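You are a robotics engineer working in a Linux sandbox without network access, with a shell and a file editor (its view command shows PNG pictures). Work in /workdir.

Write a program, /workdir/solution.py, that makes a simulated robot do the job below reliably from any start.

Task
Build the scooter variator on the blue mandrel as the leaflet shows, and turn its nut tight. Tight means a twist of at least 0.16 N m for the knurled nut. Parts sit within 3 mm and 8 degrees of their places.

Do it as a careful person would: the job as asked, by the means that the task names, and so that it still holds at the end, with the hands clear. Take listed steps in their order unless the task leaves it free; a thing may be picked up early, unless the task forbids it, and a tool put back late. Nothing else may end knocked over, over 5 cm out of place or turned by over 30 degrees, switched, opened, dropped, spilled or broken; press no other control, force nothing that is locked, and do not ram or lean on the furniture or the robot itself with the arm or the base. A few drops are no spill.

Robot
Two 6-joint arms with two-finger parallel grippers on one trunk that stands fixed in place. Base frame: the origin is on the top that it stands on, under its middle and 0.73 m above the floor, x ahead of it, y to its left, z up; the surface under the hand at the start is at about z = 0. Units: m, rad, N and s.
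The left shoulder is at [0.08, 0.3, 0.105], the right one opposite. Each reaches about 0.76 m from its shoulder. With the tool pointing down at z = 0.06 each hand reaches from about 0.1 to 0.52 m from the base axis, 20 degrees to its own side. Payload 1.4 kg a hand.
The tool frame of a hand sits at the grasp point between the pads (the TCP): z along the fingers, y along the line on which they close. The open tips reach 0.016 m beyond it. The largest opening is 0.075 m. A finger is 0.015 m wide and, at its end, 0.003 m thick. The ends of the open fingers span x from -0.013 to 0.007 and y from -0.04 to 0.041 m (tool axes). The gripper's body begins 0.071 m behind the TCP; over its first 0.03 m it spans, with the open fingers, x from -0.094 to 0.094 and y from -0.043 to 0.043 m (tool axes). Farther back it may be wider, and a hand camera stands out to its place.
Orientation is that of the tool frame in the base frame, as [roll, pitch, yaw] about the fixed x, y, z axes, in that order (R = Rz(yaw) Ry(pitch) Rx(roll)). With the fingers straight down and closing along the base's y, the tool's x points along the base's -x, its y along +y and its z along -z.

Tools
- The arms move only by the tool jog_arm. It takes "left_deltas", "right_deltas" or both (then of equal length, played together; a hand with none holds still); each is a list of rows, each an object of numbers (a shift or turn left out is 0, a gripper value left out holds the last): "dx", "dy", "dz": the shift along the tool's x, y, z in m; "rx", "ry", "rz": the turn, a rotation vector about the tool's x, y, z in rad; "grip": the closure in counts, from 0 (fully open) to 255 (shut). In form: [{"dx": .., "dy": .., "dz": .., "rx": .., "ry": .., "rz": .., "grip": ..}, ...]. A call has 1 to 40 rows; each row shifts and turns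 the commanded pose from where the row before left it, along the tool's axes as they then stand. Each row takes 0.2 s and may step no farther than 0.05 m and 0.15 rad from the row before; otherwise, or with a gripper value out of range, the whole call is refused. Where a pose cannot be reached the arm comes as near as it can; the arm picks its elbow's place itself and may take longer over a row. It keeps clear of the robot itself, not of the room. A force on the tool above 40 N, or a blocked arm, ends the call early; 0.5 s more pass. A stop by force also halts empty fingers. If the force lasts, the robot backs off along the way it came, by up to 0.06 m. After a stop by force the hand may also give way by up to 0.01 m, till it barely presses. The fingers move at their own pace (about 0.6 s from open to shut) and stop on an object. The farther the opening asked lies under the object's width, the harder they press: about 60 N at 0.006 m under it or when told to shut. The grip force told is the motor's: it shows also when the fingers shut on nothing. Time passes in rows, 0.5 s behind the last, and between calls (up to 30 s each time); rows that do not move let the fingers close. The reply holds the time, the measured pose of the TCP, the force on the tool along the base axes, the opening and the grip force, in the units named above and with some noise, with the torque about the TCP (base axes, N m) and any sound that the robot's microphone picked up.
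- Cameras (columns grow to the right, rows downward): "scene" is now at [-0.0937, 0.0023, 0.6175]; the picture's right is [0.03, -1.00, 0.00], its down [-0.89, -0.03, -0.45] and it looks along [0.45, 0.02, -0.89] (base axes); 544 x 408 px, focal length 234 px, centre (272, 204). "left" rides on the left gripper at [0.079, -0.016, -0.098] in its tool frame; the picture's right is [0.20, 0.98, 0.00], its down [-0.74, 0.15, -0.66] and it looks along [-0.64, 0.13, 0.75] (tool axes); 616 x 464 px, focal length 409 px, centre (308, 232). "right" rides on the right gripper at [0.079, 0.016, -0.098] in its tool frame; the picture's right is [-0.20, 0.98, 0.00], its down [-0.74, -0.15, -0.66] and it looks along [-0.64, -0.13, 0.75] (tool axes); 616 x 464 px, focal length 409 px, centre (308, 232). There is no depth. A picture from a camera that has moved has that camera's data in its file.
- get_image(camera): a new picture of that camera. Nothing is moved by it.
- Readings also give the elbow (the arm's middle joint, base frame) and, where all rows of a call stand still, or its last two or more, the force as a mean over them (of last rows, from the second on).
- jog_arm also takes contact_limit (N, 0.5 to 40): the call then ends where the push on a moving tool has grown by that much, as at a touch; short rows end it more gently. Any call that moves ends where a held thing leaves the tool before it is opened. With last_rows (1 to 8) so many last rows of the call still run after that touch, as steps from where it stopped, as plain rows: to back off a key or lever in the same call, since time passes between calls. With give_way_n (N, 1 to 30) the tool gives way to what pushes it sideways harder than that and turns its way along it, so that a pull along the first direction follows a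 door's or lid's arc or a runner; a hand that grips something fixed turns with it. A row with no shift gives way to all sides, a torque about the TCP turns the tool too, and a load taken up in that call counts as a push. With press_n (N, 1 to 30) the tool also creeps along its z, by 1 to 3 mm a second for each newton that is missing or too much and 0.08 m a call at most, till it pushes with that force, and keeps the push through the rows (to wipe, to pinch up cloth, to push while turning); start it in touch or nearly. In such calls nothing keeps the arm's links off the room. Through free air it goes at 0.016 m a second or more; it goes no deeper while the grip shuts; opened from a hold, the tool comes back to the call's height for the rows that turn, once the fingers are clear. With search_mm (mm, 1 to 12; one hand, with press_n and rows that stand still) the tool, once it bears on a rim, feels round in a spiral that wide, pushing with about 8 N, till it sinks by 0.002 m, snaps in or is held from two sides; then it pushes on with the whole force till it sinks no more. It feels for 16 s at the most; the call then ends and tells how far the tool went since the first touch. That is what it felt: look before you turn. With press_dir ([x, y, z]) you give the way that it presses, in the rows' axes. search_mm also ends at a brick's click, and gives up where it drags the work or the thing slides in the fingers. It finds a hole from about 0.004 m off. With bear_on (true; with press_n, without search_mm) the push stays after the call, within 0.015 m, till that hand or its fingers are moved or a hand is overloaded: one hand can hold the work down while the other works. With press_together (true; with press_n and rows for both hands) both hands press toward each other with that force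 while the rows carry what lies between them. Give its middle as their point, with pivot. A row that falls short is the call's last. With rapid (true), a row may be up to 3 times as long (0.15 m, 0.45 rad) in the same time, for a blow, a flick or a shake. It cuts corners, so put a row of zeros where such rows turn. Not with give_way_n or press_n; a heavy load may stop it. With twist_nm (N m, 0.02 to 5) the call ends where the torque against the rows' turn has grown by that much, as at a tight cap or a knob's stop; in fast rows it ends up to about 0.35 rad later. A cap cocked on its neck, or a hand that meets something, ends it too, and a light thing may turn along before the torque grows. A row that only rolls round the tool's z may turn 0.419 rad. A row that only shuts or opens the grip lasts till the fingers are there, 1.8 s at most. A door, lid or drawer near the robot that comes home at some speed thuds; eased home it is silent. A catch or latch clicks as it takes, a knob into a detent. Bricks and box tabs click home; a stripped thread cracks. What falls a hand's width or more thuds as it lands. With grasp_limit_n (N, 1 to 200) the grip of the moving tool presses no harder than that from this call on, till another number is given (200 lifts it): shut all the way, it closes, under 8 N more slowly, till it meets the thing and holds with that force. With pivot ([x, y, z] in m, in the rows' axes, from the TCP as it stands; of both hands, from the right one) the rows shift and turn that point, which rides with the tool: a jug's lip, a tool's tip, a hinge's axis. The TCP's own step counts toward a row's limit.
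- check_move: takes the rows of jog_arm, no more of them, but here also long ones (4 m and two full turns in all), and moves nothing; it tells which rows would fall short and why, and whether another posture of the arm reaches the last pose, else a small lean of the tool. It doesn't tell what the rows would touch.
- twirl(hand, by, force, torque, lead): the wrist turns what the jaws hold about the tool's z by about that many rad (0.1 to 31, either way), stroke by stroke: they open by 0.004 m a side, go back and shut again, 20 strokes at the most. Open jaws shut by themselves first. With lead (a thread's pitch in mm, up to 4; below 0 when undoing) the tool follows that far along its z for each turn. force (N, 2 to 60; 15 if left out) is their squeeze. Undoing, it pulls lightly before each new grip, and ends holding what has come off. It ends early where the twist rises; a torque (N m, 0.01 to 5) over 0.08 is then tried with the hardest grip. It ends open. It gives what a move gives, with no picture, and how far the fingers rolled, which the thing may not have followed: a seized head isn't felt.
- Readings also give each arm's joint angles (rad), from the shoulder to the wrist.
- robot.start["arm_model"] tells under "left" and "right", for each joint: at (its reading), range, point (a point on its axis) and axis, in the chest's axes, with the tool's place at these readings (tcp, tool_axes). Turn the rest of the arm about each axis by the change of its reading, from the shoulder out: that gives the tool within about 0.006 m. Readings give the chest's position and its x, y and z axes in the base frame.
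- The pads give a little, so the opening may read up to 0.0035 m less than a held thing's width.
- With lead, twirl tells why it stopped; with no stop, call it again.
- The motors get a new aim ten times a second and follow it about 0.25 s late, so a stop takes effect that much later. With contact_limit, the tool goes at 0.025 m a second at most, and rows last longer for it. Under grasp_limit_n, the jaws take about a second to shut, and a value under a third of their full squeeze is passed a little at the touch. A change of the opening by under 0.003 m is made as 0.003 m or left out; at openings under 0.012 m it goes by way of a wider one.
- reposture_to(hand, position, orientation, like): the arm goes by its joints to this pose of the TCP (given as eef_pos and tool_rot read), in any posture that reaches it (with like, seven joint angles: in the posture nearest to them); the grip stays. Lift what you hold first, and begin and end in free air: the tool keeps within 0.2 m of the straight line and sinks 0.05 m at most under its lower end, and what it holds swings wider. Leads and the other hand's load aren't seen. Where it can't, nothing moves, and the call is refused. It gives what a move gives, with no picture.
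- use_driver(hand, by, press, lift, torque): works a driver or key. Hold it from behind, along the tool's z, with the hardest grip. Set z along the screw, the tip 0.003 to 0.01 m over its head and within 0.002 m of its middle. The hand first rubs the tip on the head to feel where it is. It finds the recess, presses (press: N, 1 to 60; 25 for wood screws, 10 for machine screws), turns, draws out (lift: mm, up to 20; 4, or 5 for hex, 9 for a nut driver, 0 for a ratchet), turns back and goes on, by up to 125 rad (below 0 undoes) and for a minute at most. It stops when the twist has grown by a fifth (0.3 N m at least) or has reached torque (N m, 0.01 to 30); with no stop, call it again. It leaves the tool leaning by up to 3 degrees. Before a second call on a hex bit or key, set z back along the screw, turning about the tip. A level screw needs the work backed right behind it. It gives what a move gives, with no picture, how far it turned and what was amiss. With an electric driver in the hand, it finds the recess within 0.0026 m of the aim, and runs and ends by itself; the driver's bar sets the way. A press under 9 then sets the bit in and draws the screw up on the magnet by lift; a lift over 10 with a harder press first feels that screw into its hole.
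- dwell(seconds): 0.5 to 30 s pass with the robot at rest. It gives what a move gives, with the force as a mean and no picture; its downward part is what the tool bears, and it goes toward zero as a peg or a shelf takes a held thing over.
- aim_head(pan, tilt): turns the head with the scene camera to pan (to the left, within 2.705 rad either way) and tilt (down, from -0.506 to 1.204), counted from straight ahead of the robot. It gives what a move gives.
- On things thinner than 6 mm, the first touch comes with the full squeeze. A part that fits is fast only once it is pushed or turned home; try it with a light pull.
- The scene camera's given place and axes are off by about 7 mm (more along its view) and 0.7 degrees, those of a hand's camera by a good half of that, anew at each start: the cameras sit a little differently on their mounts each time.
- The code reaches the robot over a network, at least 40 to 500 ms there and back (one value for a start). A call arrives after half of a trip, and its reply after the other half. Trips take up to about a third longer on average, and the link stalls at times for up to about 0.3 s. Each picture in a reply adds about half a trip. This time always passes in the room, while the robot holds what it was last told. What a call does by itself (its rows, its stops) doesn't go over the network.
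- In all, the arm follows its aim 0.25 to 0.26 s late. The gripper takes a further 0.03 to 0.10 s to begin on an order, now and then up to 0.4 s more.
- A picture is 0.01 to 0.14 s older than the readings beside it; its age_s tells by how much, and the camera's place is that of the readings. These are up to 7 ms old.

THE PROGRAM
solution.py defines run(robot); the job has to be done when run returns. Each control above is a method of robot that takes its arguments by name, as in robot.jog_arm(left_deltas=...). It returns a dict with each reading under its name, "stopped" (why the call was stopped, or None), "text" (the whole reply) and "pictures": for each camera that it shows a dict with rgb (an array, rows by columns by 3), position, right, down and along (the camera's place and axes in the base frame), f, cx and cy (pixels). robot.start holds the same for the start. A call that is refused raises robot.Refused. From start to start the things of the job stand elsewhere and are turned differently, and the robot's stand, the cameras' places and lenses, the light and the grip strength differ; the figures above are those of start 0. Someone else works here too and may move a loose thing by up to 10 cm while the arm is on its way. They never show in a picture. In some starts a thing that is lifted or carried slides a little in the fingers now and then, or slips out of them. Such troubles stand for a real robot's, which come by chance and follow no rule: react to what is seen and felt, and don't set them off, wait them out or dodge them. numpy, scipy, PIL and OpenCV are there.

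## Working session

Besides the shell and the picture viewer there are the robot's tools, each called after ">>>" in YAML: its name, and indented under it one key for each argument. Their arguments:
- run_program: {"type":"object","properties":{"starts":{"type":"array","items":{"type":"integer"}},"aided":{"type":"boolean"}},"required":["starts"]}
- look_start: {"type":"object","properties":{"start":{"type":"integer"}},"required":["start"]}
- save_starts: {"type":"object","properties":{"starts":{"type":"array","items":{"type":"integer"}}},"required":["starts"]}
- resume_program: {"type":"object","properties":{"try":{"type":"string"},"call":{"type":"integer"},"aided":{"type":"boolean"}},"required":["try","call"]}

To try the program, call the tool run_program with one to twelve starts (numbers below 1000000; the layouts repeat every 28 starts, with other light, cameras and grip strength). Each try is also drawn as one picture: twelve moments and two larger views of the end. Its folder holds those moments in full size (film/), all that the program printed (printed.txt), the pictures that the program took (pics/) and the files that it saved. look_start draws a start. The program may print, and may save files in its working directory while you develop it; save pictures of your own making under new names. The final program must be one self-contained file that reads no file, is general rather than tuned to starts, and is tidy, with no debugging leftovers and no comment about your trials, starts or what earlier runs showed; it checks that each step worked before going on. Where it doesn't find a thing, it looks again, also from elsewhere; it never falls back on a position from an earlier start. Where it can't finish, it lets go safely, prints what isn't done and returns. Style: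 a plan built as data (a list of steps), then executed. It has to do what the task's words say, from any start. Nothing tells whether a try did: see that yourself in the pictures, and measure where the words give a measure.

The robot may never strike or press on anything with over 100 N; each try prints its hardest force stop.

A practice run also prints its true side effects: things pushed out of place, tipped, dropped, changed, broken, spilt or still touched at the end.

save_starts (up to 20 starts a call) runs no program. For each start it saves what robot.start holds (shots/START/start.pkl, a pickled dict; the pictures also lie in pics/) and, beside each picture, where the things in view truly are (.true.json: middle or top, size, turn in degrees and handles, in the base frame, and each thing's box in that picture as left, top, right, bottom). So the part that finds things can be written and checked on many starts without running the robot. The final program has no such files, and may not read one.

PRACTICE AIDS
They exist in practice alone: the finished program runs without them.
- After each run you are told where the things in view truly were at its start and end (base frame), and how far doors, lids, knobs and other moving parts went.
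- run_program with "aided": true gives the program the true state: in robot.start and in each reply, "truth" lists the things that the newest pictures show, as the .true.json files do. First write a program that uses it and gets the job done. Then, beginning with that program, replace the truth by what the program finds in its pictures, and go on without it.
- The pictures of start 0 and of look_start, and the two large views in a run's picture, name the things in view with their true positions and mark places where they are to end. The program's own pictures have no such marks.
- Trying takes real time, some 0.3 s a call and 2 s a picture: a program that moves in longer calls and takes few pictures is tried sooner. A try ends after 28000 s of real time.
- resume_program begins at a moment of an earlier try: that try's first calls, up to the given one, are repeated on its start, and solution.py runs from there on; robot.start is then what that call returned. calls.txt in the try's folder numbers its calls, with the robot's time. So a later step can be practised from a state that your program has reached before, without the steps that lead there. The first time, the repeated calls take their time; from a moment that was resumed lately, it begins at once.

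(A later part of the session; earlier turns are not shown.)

>>> run_program:
  starts: [29,31,32,34,35,36,38,39,40,42]
  aided: true

```text
start 29: the program ran to its end; ended at 2144 s after 1326 calls; force stops 0; side effects: none; picture: runs/019_start29/film.png
truly, at the start (base frame, m): blue mandrel middle [0.326, 0.064, 0.065], turned -93.0 degrees; finned fixed pulley middle [0.447, 0.229, 0.036], turned -96.0 degrees; brass shim middle [0.158, 0.084, 0.017], turned -106.0 degrees; steel boss middle [0.207, 0.189, 0.017], turned -158.0 degrees; sliding pulley middle [0.224, 0.31, 0.024], turned 162.0 degrees; orange roller middle [0.292, -0.273, 0.01], turned 95.0 degrees; orange roller middle [0.235, 0.066, 0.01], turned -5.0 degrees; orange roller middle [0.168, -0.199, 0.01], turned 106.0 degrees; orange roller middle [0.373, -0.223, 0.01], turned -140.0 degrees; orange roller middle [0.439, -0.028, 0.01], turned -137.0 degrees; orange roller middle [0.217, -0.023, 0.01], turned -46.0 degrees; gold ramp plate middle [0.398, -0.105, 0.009], turned 179.0 degrees; white slide middle [0.112, -0.019, 0.009], turned 177.0 degrees; white slide middle [0.184, -0.082, 0.009], turned 138.0 degrees; white slide middle [0.128, -0.158, 0.009], turned 47.0 degrees; dark spacer middle [0.437, 0.03, 0.005], turned -70.0 degrees
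truly, at the end (base frame, m): blue mandrel middle [0.325, 0.063, 0.065], turned -94.0 degrees; finned fixed pulley middle [0.325, 0.063, 0.044], turned -143.0 degrees; sliding pulley middle [0.325, 0.063, 0.078], turned 169.0 degrees; orange roller middle [0.334, 0.037, 0.077], turned 109.0 degrees; orange roller middle [0.307, 0.043, 0.077], turned -131.0 degrees; orange roller middle [0.298, 0.069, 0.077], turned -11.0 degrees; gold ramp plate middle [0.325, 0.064, 0.096], turned 169.0 degrees; white slide middle [0.352, 0.039, 0.095], turned -41.0 degrees; white slide middle [0.331, 0.099, 0.095], turned 79.0 degrees; white slide middle [0.29, 0.052, 0.095], turned -161.0 degrees; dark spacer middle [0.325, 0.063, 0.11], turned -111.0 degrees; knurled nut middle [0.325, 0.063, 0.123], turned -32.0 degrees; copper head gasket middle [0.23, -0.427, 0.018], turned -90.0 degrees; gasket rest middle [0.23, -0.375, 0.009], turned -90.0 degrees; green base gasket middle [0.23, -0.323, 0.018], turned -90.0 degrees; black finned cylinder middle [0.4, -0.351, 0.034], turned -90.0 degrees
put on the sliding pulley: the sliding pulley does not go down the shaft.
put in roller 5 of 6: something is in the way at the roller.
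put on slide 1 of 3: the left arm stopped: out of reach.
start the nut: the nut is held askew.
start the nut: the nut is held askew.
The variator is built and its nut is tight.

start 31: the program ran to its end; ended at 2192 s after 1305 calls; force stops 0; side effects: none; picture: runs/019_start31/film.png
truly, at the start (base frame, m): blue mandrel middle [0.328, 0.046, 0.065], turned -83.0 degrees; finned fixed pulley middle [0.432, 0.218, 0.036], turned -114.0 degrees; brass shim middle [0.163, 0.114, 0.017], turned -82.0 degrees; steel boss middle [0.322, 0.175, 0.017], turned -180.0 degrees; sliding pulley middle [0.209, 0.266, 0.024], turned 161.0 degrees; orange roller middle [0.241, -0.008, 0.01], turned -92.0 degrees; orange roller middle [0.53, -0.252, 0.01], turned 55.0 degrees; orange roller middle [0.152, -0.167, 0.01], turned 162.0 degrees; orange roller middle [0.375, -0.249, 0.01], turned -32.0 degrees; orange roller middle [0.229, 0.103, 0.01], turned 89.0 degrees; orange roller middle [0.363, -0.05, 0.01], turned -153.0 degrees; gold ramp plate middle [0.368, -0.146, 0.009], turned 46.0 degrees; white slide middle [0.525, -0.208, 0.009], turned -29.0 degrees; white slide middle [0.413, -0.064, 0.009], turned 108.0 degrees; white slide middle [0.465, 0.011, 0.009], turned -28.0 degrees; dark spacer middle [0.147, 0.045, 0.005], turned 115.0 degrees
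truly, at the end (base frame, m): blue mandrel middle [0.328, 0.046, 0.065], turned -83.0 degrees; finned fixed pulley middle [0.328, 0.046, 0.044], turned -12.0 degrees; sliding pulley middle [0.327, 0.045, 0.078], turned 46.0 degrees; orange roller middle [0.308, 0.025, 0.077], turned 47.0 degrees; orange roller middle [0.301, 0.052, 0.077], turned 168.0 degrees; gold ramp plate middle [0.328, 0.046, 0.096], turned 47.0 degrees; white slide middle [0.292, 0.035, 0.095], turned -163.0 degrees; white slide middle [0.336, 0.081, 0.095], turned 77.0 degrees; white slide middle [0.354, 0.021, 0.095], turned -43.0 degrees; dark spacer middle [0.327, 0.046, 0.11], turned 78.0 degrees; knurled nut middle [0.328, 0.046, 0.123], turned -44.0 degrees; copper head gasket middle [0.23, -0.427, 0.018], turned -90.0 degrees; gasket rest middle [0.23, -0.375, 0.009], turned -90.0 degrees; green base gasket middle [0.23, -0.323, 0.018], turned -90.0 degrees; black finned cylinder middle [0.4, -0.351, 0.034], turned -90.0 degrees; black reed valve middle [0.315, -0.79, 0.028], turned -90.0 degrees
put on the sliding pulley: the sliding pulley does not go down the shaft.
put on the ramp plate: the left arm cannot reach.
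start the nut: the nut is held askew.
start the nut: the nut is held askew.
The variator is built and its nut is tight.

start 32: the program ran to its end; ended at 2151 s after 1214 calls; force stops 0; side effects: none; picture: runs/019_start32/film.png
truly, at the start (base frame, m): blue mandrel middle [0.352, 0.021, 0.065], turned -83.0 degrees; finned fixed pulley middle [0.433, 0.23, 0.036], turned -91.0 degrees; brass shim middle [0.24, 0.065, 0.017], turned -68.0 degrees; steel boss middle [0.183, -0.161, 0.017], turned 67.0 degrees; sliding pulley middle [0.294, 0.273, 0.024], turned 92.0 degrees; orange roller middle [0.282, -0.231, 0.008], turned -2.0 degrees; orange roller middle [0.178, 0.25, 0.01], turned 50.0 degrees; orange roller middle [0.402, -0.086, 0.01], turned -93.0 degrees; orange roller middle [0.489, -0.246, 0.01], turned 58.0 degrees; orange roller middle [0.145, 0.019, 0.01], turned -98.0 degrees; gold ramp plate middle [0.385, -0.176, 0.009], turned 91.0 degrees; white slide middle [0.325, -0.101, 0.009], turned -129.0 degrees; white slide middle [0.488, -0.188, 0.009], turned -4.0 degrees; white slide middle [0.231, 0.009, 0.009], turned 102.0 degrees; dark spacer middle [0.157, 0.197, 0.005], turned -162.0 degrees; knurled nut middle [0.45, 0.154, 0.007], turned 104.0 degrees
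truly, at the end (base frame, m): blue mandrel middle [0.352, 0.021, 0.065], turned -83.0 degrees; finned fixed pulley middle [0.352, 0.021, 0.044], turned -119.0 degrees; sliding pulley middle [0.352, 0.021, 0.078], turned 42.0 degrees; orange roller middle [0.327, 0.029, 0.077], turned -17.0 degrees; orange roller middle [0.332, 0.003, 0.077], turned 42.0 degrees; orange roller middle [0.358, -0.006, 0.077], turned -78.0 degrees; gold ramp plate middle [0.352, 0.02, 0.096], turned 162.0 degrees; white slide middle [0.377, -0.006, 0.095], turned -48.0 degrees; white slide middle [0.363, 0.056, 0.095], turned 72.0 degrees; white slide middle [0.317, 0.013, 0.095], turned -169.0 degrees; dark spacer middle [0.352, 0.021, 0.11], turned 157.0 degrees; knurled nut middle [0.352, 0.021, 0.123], turned 83.0 degrees; copper head gasket middle [0.23, -0.427, 0.018], turned -90.0 degrees; gasket rest middle [0.23, -0.375, 0.009], turned -90.0 degrees; green base gasket middle [0.23, -0.323, 0.018], turned -90.0 degrees; black finned cylinder middle [0.4, -0.351, 0.034], turned -90.0 degrees
put on the ramp plate: the ramp plate does not go down the shaft.
The variator is built and its nut is tight.

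start 34: the program ran to its end; ended at 1768 s after 1201 calls; force stops 0; side effects: none; picture: runs/019_start34/film.png
truly, at the start (base frame, m): blue mandrel middle [0.312, 0.021, 0.065], turned -93.0 degrees; finned fixed pulley middle [0.422, 0.169, 0.036], turned -85.0 degrees; brass shim middle [0.21, 0.076, 0.017], turned -92.0 degrees; steel boss middle [0.466, 0.027, 0.017], turned 45.0 degrees; sliding pulley middle [0.267, 0.245, 0.024], turned 137.0 degrees; orange roller middle [0.271, 0.108, 0.01], turned 83.0 degrees; orange roller middle [0.132, -0.25, 0.01], turned 84.0 degrees; orange roller middle [0.2, 0.142, 0.01], turned -91.0 degrees; orange roller middle [0.34, -0.21, 0.01], turned -159.0 degrees; orange roller middle [0.186, -0.159, 0.008], turned -80.0 degrees; orange roller middle [0.152, -0.04, 0.01], turned 10.0 degrees; gold ramp plate middle [0.423, -0.117, 0.009], turned -20.0 degrees; white slide middle [0.218, 0.019, 0.009], turned -64.0 degrees; white slide middle [0.502, -0.261, 0.009], turned -160.0 degrees; white slide middle [0.295, -0.069, 0.009], turned -153.0 degrees; dark spacer middle [0.422, 0.264, 0.005], turned -130.0 degrees
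truly, at the end (base frame, m): blue mandrel middle [0.312, 0.021, 0.065], turned -93.0 degrees; finned fixed pulley middle [0.312, 0.021, 0.044], turned -1.0 degrees; sliding pulley middle [0.312, 0.021, 0.078], turned 105.0 degrees; orange roller middle [0.331, 0.039, 0.077], turned -135.0 degrees; orange roller middle [0.305, 0.047, 0.077], turned -74.0 degrees; gold ramp plate middle [0.312, 0.02, 0.096], turned -135.0 degrees; white slide middle [0.303, -0.014, 0.095], turned -107.0 degrees; white slide middle [0.346, 0.03, 0.095], turned 14.0 degrees; white slide middle [0.286, 0.046, 0.095], turned 135.0 degrees; dark spacer middle [0.312, 0.02, 0.11], turned 175.0 degrees; knurled nut middle [0.133, -0.168, 0.007], turned 159.0 degrees; dome nut middle [0.225, -0.515, 0.013], turned -90.0 degrees; dome nut middle [0.225, -0.562, 0.013], turned -90.0 degrees; copper head gasket middle [0.23, -0.427, 0.018], turned -90.0 degrees; gasket rest middle [0.23, -0.375, 0.009], turned -90.0 degrees; green base gasket middle [0.23, -0.323, 0.018], turned -90.0 degrees
put on the boss: the boss does not go down the shaft.
start the nut: the left arm finds no free way.
start the nut: the left arm stopped: out of reach.
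start the nut: the left arm stopped: out of reach.
start the nut: the left arm stopped: out of reach.
Not done: start the nut; turn the nut tight

start 35: the program ran to its end; ended at 1407 s after 1111 calls; force stops 0; side effects: none; picture: runs/019_start35/film.png
truly, at the start (base frame, m): blue mandrel middle [0.342, 0.046, 0.065], turned 168.0 degrees; finned fixed pulley middle [0.441, 0.222, 0.036], turned -99.0 degrees; steel boss middle [0.451, -0.116, 0.017], turned -113.0 degrees; sliding pulley middle [0.282, 0.308, 0.024], turned -14.0 degrees; orange roller middle [0.059, -0.057, 0.01], turned -66.0 degrees; orange roller middle [0.131, 0.025, 0.01], turned 143.0 degrees; orange roller middle [0.485, -0.263, 0.01], turned -95.0 degrees; orange roller middle [0.13, -0.148, 0.01], turned -161.0 degrees; orange roller middle [0.412, -0.218, 0.01], turned 157.0 degrees; gold ramp plate middle [0.364, -0.094, 0.009], turned 149.0 degrees; white slide middle [0.195, -0.237, 0.009], turned -117.0 degrees; white slide middle [0.45, -0.164, 0.009], turned 161.0 degrees; dark spacer middle [0.115, 0.176, 0.005], turned 108.0 degrees; knurled nut middle [0.455, 0.045, 0.007], turned -166.0 degrees; black finned cylinder middle [0.4, -0.351, 0.034], turned -90.0 degrees; pulley rest middle [0.441, 0.222, 0.022], turned -99.0 degrees
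truly, at the end (base frame, m): blue mandrel middle [0.342, 0.046, 0.065], turned 168.0 degrees; finned fixed pulley middle [0.342, 0.046, 0.044], turned -143.0 degrees; sliding pulley middle [0.342, 0.046, 0.078], turned -73.0 degrees; gold ramp plate middle [0.342, 0.046, 0.096], turned 167.0 degrees; white slide middle [0.307, 0.035, 0.095], turned -163.0 degrees; dark spacer middle [0.115, 0.176, 0.005], turned 108.0 degrees; copper head gasket middle [0.23, -0.427, 0.018], turned -90.0 degrees; gasket rest middle [0.23, -0.375, 0.009], turned -90.0 degrees; green base gasket middle [0.23, -0.323, 0.018], turned -90.0 degrees; black finned cylinder middle [0.4, -0.351, 0.034], turned -90.0 degrees; black reed valve middle [0.315, -0.79, 0.028], turned -90.0 degrees; reed valve rest middle [0.315, -0.79, 0.015], turned -90.0 degrees; door lever middle [0.665, 0.561, 0.291], turned to -0.0 degrees (shut 0.0, open 40.0); silver cylinder head middle [0.425, -0.765, 0.017], turned -90.0 degrees
truly, parts that move: door lever turns from 0 (shut) to 40 (open) degrees: -0 at the start, -0 to -0 on the way, -0 at the end
put in roller 3 of 6: the left arm stopped: out of reach.
put on slide 2 of 3: something is in the way at the slide.
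put on the spacer: the left arm stopped: out of reach.
put on the spacer: the left arm stopped: out of reach.
put on the spacer: the left arm stopped: out of reach.
put on the spacer: the left arm stopped: out of reach.
Not done: put on the spacer; start the nut; turn the nut tight

start 36: the program ran to its end; ended at 1410 s after 825 calls; force stops 0; side effects: none; picture: runs/019_start36/film.png
truly, at the start (base frame, m): blue mandrel middle [0.277, 0.092, 0.065], turned -91.0 degrees; finned fixed pulley middle [0.382, 0.243, 0.036], turned -81.0 degrees; brass shim middle [0.1, 0.088, 0.017], turned -113.0 degrees; steel boss middle [0.165, 0.114, 0.017], turned 17.0 degrees; sliding pulley middle [0.223, 0.313, 0.024], turned -45.0 degrees; orange roller middle [0.375, -0.154, 0.01], turned 45.0 degrees; orange roller middle [0.365, -0.05, 0.01], turned 155.0 degrees; orange roller middle [0.412, -0.065, 0.01], turned -53.0 degrees; orange roller middle [0.377, 0.062, 0.01], turned 89.0 degrees; orange roller middle [0.26, -0.074, 0.01], turned 30.0 degrees; orange roller middle [0.18, -0.156, 0.018], turned -37.0 degrees; gold ramp plate middle [0.099, -0.132, 0.009], turned -99.0 degrees; white slide middle [0.122, 0.012, 0.009], turned 50.0 degrees; white slide middle [0.419, 0.051, 0.009], turned 72.0 degrees; white slide middle [0.38, 0.102, 0.009], turned -140.0 degrees; dark spacer middle [0.112, 0.154, 0.005], turned 56.0 degrees
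truly, at the end (base frame, m): blue mandrel middle [0.277, 0.092, 0.065], turned -91.0 degrees; finned fixed pulley middle [0.277, 0.092, 0.044], turned 12.0 degrees; sliding pulley middle [0.277, 0.092, 0.078], turned -133.0 degrees; orange roller middle [0.251, 0.098, 0.077], turned -13.0 degrees; orange roller middle [0.259, 0.072, 0.077], turned -133.0 degrees; gold ramp plate middle [0.277, 0.092, 0.096], turned -12.0 degrees; white slide middle [0.25, 0.116, 0.095], turned 137.0 degrees; white slide middle [0.311, 0.103, 0.1], turned 14.0 degrees; white slide middle [0.269, 0.056, 0.095], turned -102.0 degrees; dark spacer middle [0.112, 0.154, 0.005], turned 56.0 degrees; knurled nut middle [0.4, -0.209, 0.007], turned -179.0 degrees; copper head gasket middle [0.18, -0.377, 0.018], turned -90.0 degrees; gasket rest middle [0.18, -0.325, 0.009], turned -90.0 degrees; black finned cylinder middle [0.35, -0.301, 0.034], turned -90.0 degrees; black reed valve middle [0.265, -0.74, 0.028], turned -90.0 degrees; green base gasket middle [0.18, -0.273, 0.018], turned -90.0 degrees
put in roller 5 of 6: the roller is not in its place.
put on slide 2 of 3: the slide is not seen in its seat.
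put on slide 3 of 3: there is no way to take the slide to its place.
put on slide 3 of 3: there is no way to take the slide to its place.
put on slide 3 of 3: there is no way to take the slide to its place.
put on slide 3 of 3: there is no way to take the slide to its place.
Not done: put on slide 3 of 3; put on the spacer; start the nut; turn the nut tight

start 38: the program ran to its end; ended at 885 s after 973 calls; force stops 0; side effects: none; picture: runs/019_start38/film.png
truly, at the start (base frame, m): blue mandrel middle [0.289, 0.123, 0.065], turned -84.0 degrees; finned fixed pulley middle [0.373, 0.363, 0.036], turned -114.0 degrees; brass shim middle [0.364, 0.238, 0.017], turned -85.0 degrees; steel boss middle [0.039, 0.087, 0.017], turned 77.0 degrees; sliding pulley middle [0.207, 0.355, 0.024], turned -103.0 degrees; orange roller middle [0.112, -0.097, 0.01], turned 18.0 degrees; orange roller middle [0.436, -0.085, 0.01], turned -62.0 degrees; orange roller middle [0.193, -0.141, 0.01], turned -94.0 degrees; orange roller middle [0.489, -0.022, 0.01], turned -32.0 degrees; orange roller middle [0.159, 0.104, 0.01], turned -143.0 degrees; orange roller middle [0.438, 0.009, 0.01], turned -94.0 degrees; gold ramp plate middle [0.363, -0.008, 0.009], turned -7.0 degrees; white slide middle [0.444, -0.042, 0.009], turned -30.0 degrees; white slide middle [0.363, -0.102, 0.009], turned 130.0 degrees; white slide middle [0.118, -0.135, 0.009], turned 61.0 degrees; dark spacer middle [0.44, 0.18, 0.005], turned 115.0 degrees
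truly, at the end (base frame, m): blue mandrel middle [0.289, 0.123, 0.065], turned -84.0 degrees; finned fixed pulley middle [0.289, 0.122, 0.044], turned -156.0 degrees; steel boss middle [0.289, 0.122, 0.075], turned 147.0 degrees; sliding pulley middle [0.289, 0.122, 0.078], turned 114.0 degrees; orange roller middle [0.299, 0.097, 0.077], turned 114.0 degrees; orange roller middle [0.305, 0.145, 0.077], turned 53.0 degrees; orange roller middle [0.262, 0.125, 0.077], turned -8.0 degrees; orange roller middle [0.278, 0.147, 0.077], turned -67.0 degrees; orange roller middle [0.316, 0.119, 0.077], turned -7.0 degrees; orange roller middle [0.273, 0.1, 0.077], turned -127.0 degrees; gold ramp plate middle [0.363, -0.008, 0.009], turned -7.0 degrees; white slide middle [0.444, -0.042, 0.009], turned -30.0 degrees; white slide middle [0.363, -0.102, 0.009], turned 130.0 degrees; white slide middle [0.118, -0.135, 0.009], turned 61.0 degrees; dark spacer middle [0.44, 0.18, 0.005], turned 115.0 degrees; knurled nut middle [0.426, 0.121, 0.007], turned 31.0 degrees
A view is left out: the left arm stopped: out of reach.
A view is left out: the left arm finds no free way.
A view is left out: the left arm finds no free way.
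put on the ramp plate: the left arm finds no free way.
put on the ramp plate: the left arm finds no free way.
put on the ramp plate: the left arm finds no free way.
put on the ramp plate: the left arm finds no free way.
While clearing the hands: the left arm finds no free way.
Not done: put on the ramp plate; true up the ramp plate; put on slide 1 of 3; put on slide 2 of 3; put on slide 3 of 3; put on the spacer; start the nut; turn the nut tight

start 39: the simulator could not run this start; take another

start 40: the program ran to its end; ended at 2033 s after 1176 calls; force stops 0; side effects: none; picture: runs/019_start40/film.png
truly, at the start (base frame, m): blue mandrel middle [0.297, 0.131, 0.065], turned -98.0 degrees; finned fixed pulley middle [0.431, 0.317, 0.036], turned -96.0 degrees; brass shim middle [0.168, 0.147, 0.017], turned -63.0 degrees; sliding pulley middle [0.245, 0.331, 0.024], turned -94.0 degrees; orange roller middle [0.426, 0.01, 0.01], turned 51.0 degrees; orange roller middle [0.5, -0.011, 0.01], turned -24.0 degrees; orange roller middle [0.143, 0.082, 0.01], turned 91.0 degrees; orange roller middle [0.074, 0.035, 0.01], turned 116.0 degrees; orange roller middle [0.177, 0.015, 0.01], turned 115.0 degrees; orange roller middle [0.346, -0.089, 0.01], turned 88.0 degrees; gold ramp plate middle [0.438, 0.138, 0.009], turned 26.0 degrees; white slide middle [0.322, -0.141, 0.009], turned -152.0 degrees; white slide middle [0.455, -0.138, 0.009], turned -53.0 degrees; white slide middle [0.523, -0.103, 0.009], turned -25.0 degrees; dark spacer middle [0.348, 0.026, 0.005], turned -143.0 degrees; knurled nut middle [0.393, -0.072, 0.007], turned -143.0 degrees
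truly, at the end (base frame, m): blue mandrel middle [0.297, 0.13, 0.065], turned -98.0 degrees; finned fixed pulley middle [0.297, 0.131, 0.044], turned 83.0 degrees; sliding pulley middle [0.297, 0.13, 0.078], turned 175.0 degrees; orange roller middle [0.27, 0.132, 0.077], turned -5.0 degrees; orange roller middle [0.281, 0.107, 0.077], turned 55.0 degrees; gold ramp plate middle [0.297, 0.131, 0.096], turned 56.0 degrees; white slide middle [0.3, 0.166, 0.095], turned 86.0 degrees; white slide middle [0.327, 0.11, 0.095], turned -35.0 degrees; white slide middle [0.264, 0.114, 0.095], turned -155.0 degrees; dark spacer middle [0.297, 0.13, 0.11], turned 177.0 degrees; knurled nut middle [0.297, 0.13, 0.123], turned -138.0 degrees; dome nut middle [0.225, -0.462, 0.013], turned -90.0 degrees; dome nut middle [0.225, -0.415, 0.013], turned -90.0 degrees; copper head gasket middle [0.23, -0.327, 0.018], turned -90.0 degrees; reed valve rest middle [0.315, -0.69, 0.015], turned -90.0 degrees; gasket rest middle [0.23, -0.275, 0.009], turned -90.0 degrees
The variator is built and its nut is tight.

start 42: the program ran to its end; ended at 781 s after 535 calls; force stops 0; side effects: none; picture: runs/019_start42/film.png
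truly, at the start (base frame, m): blue mandrel middle [0.305, 0.108, 0.065], turned -96.0 degrees; finned fixed pulley middle [0.416, 0.332, 0.036], turned -66.0 degrees; brass shim middle [0.273, 0.23, 0.017], turned -92.0 degrees; steel boss middle [0.464, 0.005, 0.017], turned 114.0 degrees; sliding pulley middle [0.211, 0.356, 0.024], turned 157.0 degrees; orange roller middle [0.309, 0.37, 0.01], turned 25.0 degrees; orange roller middle [0.371, -0.112, 0.01], turned 110.0 degrees; orange roller middle [0.156, 0.143, 0.01], turned 72.0 degrees; orange roller middle [0.347, -0.053, 0.01], turned -114.0 degrees; orange roller middle [0.156, 0.098, 0.01], turned 172.0 degrees; orange roller middle [0.483, -0.177, 0.01], turned 150.0 degrees; gold ramp plate middle [0.444, 0.082, 0.009], turned 89.0 degrees; white slide middle [0.108, -0.04, 0.009], turned -111.0 degrees; white slide middle [0.399, 0.197, 0.009], turned -105.0 degrees; white slide middle [0.322, 0.017, 0.009], turned -26.0 degrees; dark spacer middle [0.138, 0.041, 0.005], turned -103.0 degrees
truly, at the end (base frame, m): blue mandrel middle [0.305, 0.108, 0.065], turned -96.0 degrees; finned fixed pulley middle [0.305, 0.108, 0.044], turned -96.0 degrees; steel boss middle [0.305, 0.108, 0.075], turned 74.0 degrees; sliding pulley middle [0.142, -0.001, 0.026], turned 15.0 degrees; orange roller middle [0.309, 0.37, 0.01], turned 25.0 degrees; orange roller middle [0.371, -0.112, 0.01], turned 110.0 degrees; orange roller middle [0.156, 0.143, 0.01], turned 72.0 degrees; orange roller middle [0.347, -0.053, 0.01], turned -114.0 degrees; orange roller middle [0.156, 0.098, 0.01], turned 172.0 degrees; orange roller middle [0.483, -0.177, 0.01], turned 150.0 degrees; gold ramp plate middle [0.444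, 0.082, 0.009], turned 89.0 degrees; white slide middle [0.122, -0.083, 0.009], turned -121.0 degrees; white slide middle [0.399, 0.197, 0.009], turned -105.0 degrees; white slide middle [0.322, 0.017, 0.009], turned -26.0 degrees; knurled nut middle [0.474, -0.105, 0.007], turned -63.0 degrees; dome nut middle [0.225, -0.462, 0.013], turned -90.0 degrees
put on the sliding pulley: the sliding pulley does not go down the shaft.
put on the sliding pulley: the sliding pulley is not in its place.
put on the sliding pulley: the sliding pulley does not go down the shaft.
put on the sliding pulley: the sliding pulley is not in its place.
Not done: put on the sliding pulley; put in roller 1 of 6; put in roller 2 of 6; put in roller 3 of 6; put in roller 4 of 6; put in roller 5 of 6; put in roller 6 of 6; check the rollers; put on the ramp plate; true up the ramp plate; put on slide 1 of 3; put on slide 2 of 3; put on slide 3 of 3; put on the spacer; start the nut; turn the nut tight
```

```bash
cd /workdir; for k in 29 31 32 34 35 36 38 40 42; do cp runs/019_start$k/cache.pkl cache/$k.pkl; tail -1 runs/019_start$k/notes.txt; done; ls runs/019_start39; tail -3 runs/019_start39/notes.txt; cat > tr.py <<'E'
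import sys
run,k=sys.argv[1],sys.argv[2]; n=int(sys.argv[3]) if len(sys.argv)>3 else 12; which=list(map(int,sys.argv[4:]))
L=[l.rstrip()[:170] for l in open(f'runs/{run}_start{k}/notes.txt')]
T=[i for i,l in enumerate(L) if 'TROUBLE' in l]
for c,i in enumerate(T):
    if not which or c in which: print(f'--- {k} #{c}'); print('\n'.join(L[max(0,i-n):i+1]))
E
python tr.py 019 42 22 0 1; python tr.py 019 29 22 0; python tr.py 019 31 22 0
```

```text
[1326 2144] cpu 184 real 3418 MB 216
[1305 2192] cpu 183 real 3600 MB 217
[1214 2151] cpu 174 real 3487 MB 217
[1201 1768] cpu 168 real 2600 MB 217
[1111 1407] cpu 161 real 2043 MB 218
[825 1410] cpu 164 real 1950 MB 217
[973 885] cpu 179 real 1388 MB 218
[1176 2033] cpu 175 real 3190 MB 217
[535 781] cpu 61 real 986 MB 218
--- 42 #0
[313 445] part sliding pulley 0.58 907 [-1.2  1.2  0.4  0.5  0.6  0.1]
[313 445]    truth [-0.4  2.3  1.5] tilt 0 0.7 yaw 157.0 67.2
[314 447] at grip [-0.3 -0.  -1.1 -1.1  0.7  1.9]
[314 447] at grip [-0.3 -0.  -1.1 -1.1  0.7  1.9]
[315 449] gap 33.3 34.0
[317 451] hold sliding pulley 0.61 831 [ 0.2  0.2  0.   0.  -0.1  0.1]
[317 451]    truth [0.5 2.2 2.9] tilt 0 0.8 yaw 157.0 67.1
[321 458] hold sliding pulley 0.56 831 [ 0.  -0.   0.   0.   0.1 -0.1]
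[321 458]    truth [ 1.1 -1.9  0.6] tilt 0 1.0 yaw 52.0 -38.3
[321 458] aim [ 0.4  2.7 -5.9] 0.5
[325 463] hold sliding pulley 0.56 831 [-0.  0.  0. -0. -0. -0.]
[325 463]    truth [ 1.8 -0.9  1.1] tilt 0 0.5 yaw 52.0 -38.2
[325 463] aim [-0.4 -0.6  0.7] 0.1
[326 465] sink 69 [ 0.8 -1.2  0.2 -0.4 -2.2 -0.5] [6.8, -4.2, 2.1]
[327 466] sink 59 [ 1.3 -0.2  1.  -1.7 -3.7  1.5] [6.6, -5.2, 2.1]
[328 468] sink 49 [ 1.9 -0.3  1.2 -2.4 -4.4  3.5] [6.0, -5.2, 2.0]
[329 470] sink 39 [ 0.2 -1.1  2.6 -2.6 -0.2 -1.6] [3.1, -3.1, 1.8]
[330 472] sink 29 [  2.9  -1.8   7.6  -9.9 -16.2   2.2] [3.9, -4.0, 7.0]
[332 477] sink 29 [  2.7  -2.2   7.1 -16.  -17.6   0.8] [0.3, -1.1, 6.6]
[334 482] sink 29 [  1.5  -2.8   6.9 -17.9 -21.2  -2.9] [0.0, -0.3, 3.9]
[336 486] sink 29 [  2.7  -2.4   6.9 -13.3 -18.6  -0.2] [-0.2, -0.2, 6.8]
[338 491] sink 29 [  2.2  -2.9   6.9 -12.5 -19.3  -0.8] [1.2, -0.1, 6.5]
[338 491] TROUBLE the sliding pulley does not go down the shaft
--- 42 #1
[317 451]    truth [0.5 2.2 2.9] tilt 0 0.8 yaw 157.0 67.1
[321 458] hold sliding pulley 0.56 831 [ 0.  -0.   0.   0.   0.1 -0.1]
[321 458]    truth [ 1.1 -1.9  0.6] tilt 0 1.0 yaw 52.0 -38.3
[321 458] aim [ 0.4  2.7 -5.9] 0.5
[325 463] hold sliding pulley 0.56 831 [-0.  0.  0. -0. -0. -0.]
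[325 463]    truth [ 1.8 -0.9  1.1] tilt 0 0.5 yaw 52.0 -38.2
[325 463] aim [-0.4 -0.6  0.7] 0.1
[326 465] sink 69 [ 0.8 -1.2  0.2 -0.4 -2.2 -0.5] [6.8, -4.2, 2.1]
[327 466] sink 59 [ 1.3 -0.2  1.  -1.7 -3.7  1.5] [6.6, -5.2, 2.1]
[328 468] sink 49 [ 1.9 -0.3  1.2 -2.4 -4.4  3.5] [6.0, -5.2, 2.0]
[329 470] sink 39 [ 0.2 -1.1  2.6 -2.6 -0.2 -1.6] [3.1, -3.1, 1.8]
[330 472] sink 29 [  2.9  -1.8   7.6  -9.9 -16.2   2.2] [3.9, -4.0, 7.0]
[332 477] sink 29 [  2.7  -2.2   7.1 -16.  -17.6   0.8] [0.3, -1.1, 6.6]
[334 482] sink 29 [  1.5  -2.8   6.9 -17.9 -21.2  -2.9] [0.0, -0.3, 3.9]
[336 486] sink 29 [  2.7  -2.4   6.9 -13.3 -18.6  -0.2] [-0.2, -0.2, 6.8]
[338 491] sink 29 [  2.2  -2.9   6.9 -12.5 -19.3  -0.8] [1.2, -0.1, 6.5]
[338 491] TROUBLE the sliding pulley does not go down the shaft
[344 500] hold sliding pulley 0.6 774 [ 0.6  0.  -0.2 -0.   7.7  0. ]
[344 500]    truth [-0.3 -1.3  2.7] tilt 7 7.7 yaw 10.0 -80.2
[346 505] put down [  1.6  -8.1   9.1 -41.9  -3.2   1.2]
[349 508] part sliding pulley 0.33 810 [ 1.7 -1.6  5.   1.4 -0.7 -1.6]
[349 508]    truth [ 0.4 -0.4  3.2] tilt 4 1.5 yaw 9.0 -81.9
[349 508] TROUBLE the sliding pulley is not in its place
--- 29 #0
[336 432] part sliding pulley 0.58 907 [-1.1 -0.9 -0.8 -0.1  0.5  0.1]
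[336 432]    truth [-0.3 -1.6  0.2] tilt 0 0.5 yaw 162.0 72.4
[337 435] at grip [-0.7  0.3 -0.3 -5.1  0.2 -1.3]
[337 435] at grip [-0.7  0.3 -0.3 -5.1  0.2 -1.3]
[338 436] gap 33.2 34.0
[340 439] hold sliding pulley 0.62 818 [-0.2  0.2  0.5  0.2 -0.1 -0. ]
[340 439]    truth [ 0.5 -1.2  0.8] tilt 0 0.6 yaw 163.0 72.5
[344 444] hold sliding pulley 0.59 818 [ 0. -0.  0.  0.  0. -0.]
[344 444]    truth [ 0.8 -1.1 -0. ] tilt 0 0.6 yaw 168.0 78.3
[344 444] aim [ 0.2  0.3 -6.1] 0.2
[347 447] hold sliding pulley 0.59 818 [ 0. -0. -0. -0.  0. -0.]
[347 447]    truth [ 1.2 -1.7  0.4] tilt 0 0.4 yaw 168.0 78.1
[347 447] aim [ 0.1 -0.3 -0.4] 0.2
[348 449] sink 69 [ 0.8 -1.5 -0.2 -7.4 -1.7  3.1] [7.5, -5.7, 2.0]
[349 450] sink 59 [ 1.6 -0.6 -0.9 -2.3 -8.2 -2.9] [7.2, -5.1, 2.2]
[350 452] sink 49 [ 0.6 -1.3  0.4 -5.3 -2.3  3.7] [3.5, -3.4, 2.3]
[351 454] sink 39 [ 1.8 -1.4  0.7 -5.  -8.3 -3.6] [4.3, -3.5, 1.9]
[352 455] sink 29 [  2.3  -2.    7.3  -9.6 -13.4   3.5] [6.0, -2.2, 9.6]
[354 460] sink 29 [  1.3  -2.2   7.2 -16.8 -23.1  -2.8] [1.4, 0.3, 4.9]
[356 465] sink 29 [  2.2  -1.6   7.1 -12.  -20.9  -0.1] [1.1, -0.7, 6.7]
[358 470] sink 29 [  2.7  -1.8   7.1  -9.9 -20.1  -0.8] [-1.5, -1.2, 5.3]
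[360 475] sink 29 [  2.1  -1.9   7.2 -11.3 -18.8  -1.5] [0.3, -1.0, 5.0]
[360 475] TROUBLE the sliding pulley does not go down the shaft
--- 31 #0
[318 433] part sliding pulley 0.61 902 [-1.3  1.2 -1.   0.4  0.6 -0.1]
[318 433]    truth [-2.1  1.1  1. ] tilt 0 0.7 yaw 161.0 71.4
[319 436] at grip [ 0.2  0.1  0.2  0.9 -1.4 -1.4]
[319 436] at grip [ 0.2  0.1  0.2  0.9 -1.4 -1.4]
[320 437] gap 33.3 34.0
[322 440] hold sliding pulley 0.63 809 [-0.4  0.2  0.3  0.1 -0.1  0.1]
[322 440]    truth [-1.7  2.2  2.1] tilt 0 0.8 yaw 161.0 71.5
[326 446] hold sliding pulley 0.59 808 [-0.  -0.   0.1  0.   0.1 -0.3]
[326 446]    truth [ 1.5 -1.3  1.1] tilt 0 0.4 yaw 46.0 -43.5
[326 446] aim [-3.3 -0.5 -6.9] 0.5
[329 450] hold sliding pulley 0.58 809 [ 0. -0. -0.  0.  0.  0.]
[329 450]    truth [ 1.  -0.1  1.3] tilt 0 0.3 yaw 46.0 -43.6
[329 450] aim [-0.7  0.4 -0.2] 0.1
[330 452] sink 69 [ 1.  -1.4  1.  -3.5 -2.3  1.7] [7.2, -7.1, 2.2]
[331 453] sink 59 [ 1.  -0.8  0.2 -4.2 -4.4  0.1] [7.1, -8.9, 2.0]
[332 455] sink 49 [ 0.9 -0.9  0.3 -2.6 -0.2  1.4] [3.8, -4.3, 2.6]
[333 457] sink 39 [ 0.3 -1.1  0.  -4.1 -1.5 -0.6] [7.8, -7.0, 1.1]
[334 458] sink 29 [ 0.3 -0.2  8.  -5.1 -7.9  1.8] [5.3, -4.1, 8.2]
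[336 463] sink 29 [  0.4  -2.5   7.  -17.2 -12.4  -1.9] [0.3, 0.4, 4.5]
[338 468] sink 29 [  0.9  -2.2   7.3 -12.5 -17.5   1.5] [1.7, 1.4, 6.2]
[340 473] sink 29 [  1.   -1.4   7.3 -13.2 -15.2  -0.2] [0.9, -1.4, 6.1]
[342 478] sink 29 [  1.3  -1.    7.  -12.7 -17.1  -1.5] [-2.2, -0.4, 5.1]
[342 478] TROUBLE the sliding pulley does not go down the shaftls: cannot access 'runs/019_start39': No such file or directory
tail: cannot open 'runs/019_start39/notes.txt' for reading: No such file or directory
```

```bash
cd /workdir && cat > sk.py <<'E'
import sys,re,glob
import numpy as np
for f in sorted(sum((glob.glob(f'runs/{r}_start*/notes.txt') for r in sys.argv[2:]),[])):
    step='';seq=[];aim=None
    def flush():
        global seq
        if seq and sys.argv[1] in step: print(f.split('/')[1][:12].replace('_start','/'),aim,' '.join(seq))
        seq=[]
    for l in open(f):
        if '=====' in l: flush(); step=l
        m=re.match(r'\[\d+ \d+\] sink (-?\d+) \[([^\]]*)\]',l)
        if m: v=list(map(float,m[2].split())); seq.append(f'{m[1]}:({v[0]:.1f},{v[1]:.1f},{v[2]:.0f})' if v[2]>3.2 or len(seq)<1 else f'{m[1]}')
        m=re.match(r'\[\d+ \d+\] aim (.*)',l)
        if m: flush(); aim=re.sub(' +',' ',m[1])
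        if 'TROUBLE' in l and seq: seq.append('FAIL'); flush()
    flush()
E
for p in 'fixed' shim boss 'on the sliding' 'on the ramp' spacer 'start the nut'; do echo "== $p"; python sk.py "$p" 017 019; done
```

```text
== fixed
017/13 [ 0.3 -0.1 0. ] 0.3 81:(0.2,0.1,1) 71 61 51 41 31 21 11 0
017/17 [ 0.5 0.5 -0.1] 0.3 81:(0.6,0.4,1) 71 61 51 41 31 21 11 0:(0.2,-0.2,5) 0:(0.6,0.2,4) 0
017/2 [-0.8 0.1 -2. ] 0.3 81:(0.4,1.0,-0) 71 61 51 41 31 21 11 0
017/22 [-0.8 0.1 -2. ] 0.4 81:(0.7,-0.0,2) 71 61 51 41 31 21 11 0
017/5 [-0.4 -0.5 -2.3] 0.8 81:(2.0,0.1,2) 71 61 51 41 31 21 11 3
019/29 [-0.4 0.7 -1. ] 0.5 81:(-1.0,0.3,3) 71 61:(1.0,-0.4,6) 61 51 41 31 21 11 0
019/31 [-0.9 -0.7 -2.1] 0.4 81:(0.5,0.3,1) 71 61 51:(0.4,0.3,4) 51 41 31 21 11 0
019/32 [-0.8 -0.5 -1.1] 0.5 81:(0.7,-0.2,2) 71 61 51 41 31 21 11 0
019/34 [-0.5 -0.7 -1.3] 0.3 81:(-0.4,-1.9,1) 71 61 51 41 31 21 11 0
019/35 [ 0.4 -0.4 -0.8] 0.6 81:(-1.0,-0.1,2) 71 61 51 41 31 21 11 0
019/36 [ 0.2 -0.8 -1.9] 0.3 81:(0.3,-0.3,1) 71 61:(0.5,1.4,5) 61 51 41 31 21 11 0
019/38 [-0.4 0.4 -0.2] 0.5 81:(0.2,-0.3,2) 71 61:(-0.9,-0.4,5) 61 51 41 31 21 11 0
019/40 [-0.2 0.3 -1.1] 0.4 81:(0.5,-0.3,2) 71 61 51 41 31 21 17
019/42 [-0.3 -0.4 -1.1] 0.8 81:(-0.4,-0.4,-0) 71 61 51 41 31 21 11 0
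== shim
017/13 [ 0.5 -0.7 0.4] 0.7 69:(0.0,-0.0,1) 59 49 39 29 19 9 0
017/17 [-0.8 -0.6 -0.6] 0.2 69:(0.9,0.7,0) 59 49 39 29 19 9 0
017/2 [-0. 0.7 0.3] 0.3 69:(0.4,0.5,0) 59 49 39 29 19 9 0
017/22 [0.4 0.3 0.8] 0.4 69:(0.7,-0.1,0) 59 49 39 29 19 9 3
017/5 [ 0.2 -0.6 -0.5] 0.4 69:(-0.0,-0.1,-0) 59 49 39 29 19 9 3
019/29 [ 0.8 -0.7 -0.6] 0.2 69:(-0.4,-0.5,0) 59 49 39 29 19 9 2
019/31 [-0.3 -0.2 0.4] 0.2 69:(0.1,-0.5,1) 59 49 39 29 19 9 3
019/32 [ 0.2 -0.8 -0.4] 0.4 69:(0.3,1.0,5) 69 59 49 39 29 19 9 3
019/34 [0.6 0.7 0.8] 0.6 69:(0.0,-0.6,-0) 59 49 39 29 19 9 0
019/35 [-0.1 0.1 1.3] 0.4 69:(0.6,0.8,1) 59 49 39 29 19 9 3
019/36 [ 0.2 -0.3 0.3] 0.5 69:(-0.3,-1.7,0) 59 49 39 29 19 9 0
019/38 [-0.7 0.4 -0.9] 0.3 69:(0.7,0.0,0) 59 49 39 29 19 9 0
019/40 [-0.6 0.1 0.2] 0.3 69:(1.1,0.6,0) 59 49 39 29 19 9 0
019/42 [-0.4 -0.7 0.5] 0.4 69:(0.6,0.1,1) 59 49 39 29 19 9 0
== boss
017/13 [-0.6 0.2 -1.2] 0.5 65:(-0.1,-0.0,0) 55 45 35 25 15 5 0
017/17 [ 0. -0.3 1.2] 0.3 65:(-0.2,-0.1,-0) 55 45 35 25 15:(-0.5,-0.5,4) 15 5 0
017/2 [0. 0.4 0.7] 0.1 65:(-0.5,1.0,0) 55 45 35 25 15 5 0
017/22 [-0.7 0.3 1. ] 0.4 65:(0.2,0.3,0) 55 45 35 25 15 5 0
017/5 [-0.8 0.4 -0.5] 0.1 65:(0.7,-0.2,1) 55 45 35 25 15 5 0
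019/29 [ 0.2 -0.8 0.6] 0.3 65:(0.1,-0.7,1) 55 45 35 25 15 5 0
019/31 [-0.4 -0.2 0.1] 0.2 65:(0.0,-0.1,0) 55 45 35 25 15:(0.2,0.5,4) 15 5 0
019/32 [-0.7 -0.4 -0.5] 0.2 65:(-0.5,0.0,2) 55 45 35 25 15 5 0
019/34 [-0.3 0.1 -0.5] 0.6 65:(0.0,-0.3,0) 55 45:(-0.0,0.4,4) 45:(0.0,0.2,3) 45:(-0.4,0.5,3) 45:(-0.4,0.2,3) 45:(-0.4,0.3,3) 35:(-0.0,0.4,13) 35:(-0.2,-0.1,12) 35:(-0.1,0.1,12) 35:(0.0,0.0,12) 35:(-0.2,-0.1,11) FAIL
019/34 [-0.1 0.8 0.5] 0.3 65:(0.6,0.7,1) 55 45 35 25 15 5 0
019/35 [-0.4 -0.2 0.5] 0.3 65:(0.4,0.6,2) 55 45 35 25 15 5 0
019/36 [-0.5 -0.5 0.6] 0.1 65:(0.2,-0.6,1) 55 45 35 25:(0.2,0.7,3) 25 15:(-0.1,0.3,6) 15 5:(0.6,0.9,4) 5 0:(0.4,0.1,4) 0
019/38 [-0.1 -0.6 0.8] 0.4 65:(-0.4,0.1,-1) 55 45 35 25 15:(-0.1,0.1,4) 15 5 0
019/40 [ 0.4 -0.4 0.3] 0.1 65:(0.2,-0.2,-0) 55 45 35 25 15:(-0.2,-0.1,4) 15 5 0:(-0.0,-0.1,3)
019/42 [-0.4 0.3 0.5] 0.5 65:(0.2,0.8,3) 65 55 45 35 25 15:(-0.0,-1.4,7) 15:(-0.0,-1.4,6) 15 5 0
== on the sliding
017/13 [-0.7 -0.1 0.2] 0.2 69:(-0.5,0.4,0) 59 49 39 29 19 9 0
017/17 [ 0. -0.1 0.8] 0.3 69:(0.4,-0.5,0) 59 49 39 29 19 9 0
017/2 [-0.1 -0.5 1.1] 0.3 69:(0.0,-1.5,0) 59 49 39 29 19 9 0
017/22 [ 0.5 -0.2 -0.5] 0.2 69:(0.1,-0.1,-1) 59 49 39 29 19 9 0
017/5 [0.7 0.6 0.2] 0.3 69:(-0.0,1.1,-2) 59 49 39 29 19 9 0
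019/29 [ 0.1 -0.3 -0.4] 0.2 69:(0.8,-1.5,-0) 59 49 39 29:(2.3,-2.0,7) 29:(1.3,-2.2,7) 29:(2.2,-1.6,7) 29:(2.7,-1.8,7) 29:(2.1,-1.9,7) FAIL
019/29 [-0.8 0.6 1.2] 0.1 69:(2.4,-1.1,0) 59 49 39 29 19 9 0
019/31 [-0.7 0.4 -0.2] 0.1 69:(1.0,-1.4,1) 59 49 39 29:(0.3,-0.2,8) 29:(0.4,-2.5,7) 29:(0.9,-2.2,7) 29:(1.0,-1.4,7) 29:(1.3,-1.0,7) FAIL
019/31 [-0.8 0.7 0.3] 0.2 69:(0.8,-0.7,0) 59 49 39 29 19 9 0
019/32 [0.7 0.4 0.5] 0.5 69:(0.6,-1.3,0) 59 49 39 29 19 9 0
019/34 [-0.7 -0.4 -0.9] 0.2 69:(0.8,-0.6,-1) 59 49 39 29 19 9 0
019/35 [0.3 0. 0.6] 0.3 69:(-0.1,-1.2,0) 59 49 39 29 19 9 0
019/36 [-0.5 0.4 0.3] 0.3 69:(1.0,-0.6,-0) 59 49 39 29 19 9 0
019/38 [-0.5 0.7 -0.2] 0.3 69:(1.3,-0.4,1) 59 49 39 29 19 9 0
019/40 [-0.7 -0.5 -0.7] 0.2 69:(0.6,-0.5,0) 59 49 39 29 19 9 0
019/42 [-0.4 -0.6 0.7] 0.1 69:(0.8,-1.2,0) 59 49 39 29:(2.9,-1.8,8) 29:(2.7,-2.2,7) 29:(1.5,-2.8,7) 29:(2.7,-2.4,7) 29:(2.2,-2.9,7) FAIL
019/42 [-0.6 0.1 0.5] 0.1 69:(1.3,0.3,1) 59 49 39 29:(2.8,-1.2,8) 29:(1.8,-3.0,7) 29 19:(1.1,-0.0,5) 19:(-0.3,-1.4,3) 9:(1.2,1.2,11) 9:(0.3,0.0,9) 9:(-0.0,0.0,8) 9:(0.0,0.1,7) 9:(-0.7,-0.5,4) FAIL
== on the ramp
017/17 [0.6 0.4 1.4] 0.3 36:(0.3,1.2,-1) 26 16 6 0
017/2 [ 0.6 0. -0.3] 0.2 36:(0.8,0.0,1) 26 16 6 0
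017/5 [ 0.6 -0.6 -0.1] 0.4 36:(0.0,0.7,0) 26 16 6 0
019/29 [-0.2 -0.8 1.1] 0.2 36:(0.4,0.2,-0) 26 16 6 0
019/31 [-0.6 -0.1 -0.3] 0.4 36:(1.1,0.7,-0) 26 16 6 0
019/32 [ 0.2 0.2 -0.2] 0.4 36:(-0.0,-0.4,2) 26:(0.1,0.4,12) 26:(-0.5,-0.3,11) 26:(-0.3,-0.7,10) 26:(3.1,-0.7,10) 26:(3.8,-0.9,10) FAIL
019/32 [0.6 0.8 1.2] 0.2 36:(0.3,0.1,0) 26 16 6 0
019/34 [-12.1 -0. 0.1] 2.6 36:(1.2,-1.4,2) 26 16 6:(-1.3,0.2,4) 6 0
019/35 [-0.5 0.7 -0.4] 0.2 36:(-0.6,0.9,0) 26 16 6 0
019/36 [0.5 0.4 0.8] 0.3 36:(1.0,-0.0,-0) 26 16 6 0
019/40 [-0.2 -0. 0.1] 0.3 36:(0.2,0.4,-0) 26 16 6 0
== spacer
017/17 [-0.7 0.4 1.7] 0.2 18:(0.4,-0.7,0) 8 0
017/2 [ 0.1 -0.6 -0.4] 0.3 18:(0.6,-0.3,1) 8 0
017/5 [-0.1 -0.2 -0.3] 0.5 18:(0.7,0.3,-0) 8 0
019/29 [ 0.1 0.3 -0.3] 0.6 18:(0.0,-0.4,-0) 8 0
019/31 [-0.4 -0.1 -1.1] 0.1 18:(0.4,0.1,-1) 8 0
019/32 [ 0.2 -0.6 0.3] 0.3 18:(-0.1,-1.5,-1) 8 0
019/34 [0.5 0.7 2.3] 0.3 18:(0.3,-0.3,0) 8 0
019/40 [0.1 0.7 0.3] 0.3 18:(-0.0,-0.1,0) 8 0
== start the nut
017/17 [-0.4 0.3 0.1] 0.4 10:(-0.0,0.9,4) 10
017/2 [ 0.3 -0.1 -1. ] 0.3 10:(-0.9,0.0,4) 10
017/5 [ 0. -0. -0.5] 0.1 10:(0.8,-0.5,1) FAIL
019/29 [ 0.1 0.5 -0.3] 0.3 10:(-0.2,0.8,4) 10
019/31 [ 0.5 -0.5 2.5] 0.4 10:(-0.6,0.9,3)
019/32 [-0.6 -0.5 0.4] 0.7 10:(0.7,0.9,3) 10
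019/40 [-0.2 0.2 -0. ] 0.4 10:(-0.9,1.3,4) 10
```

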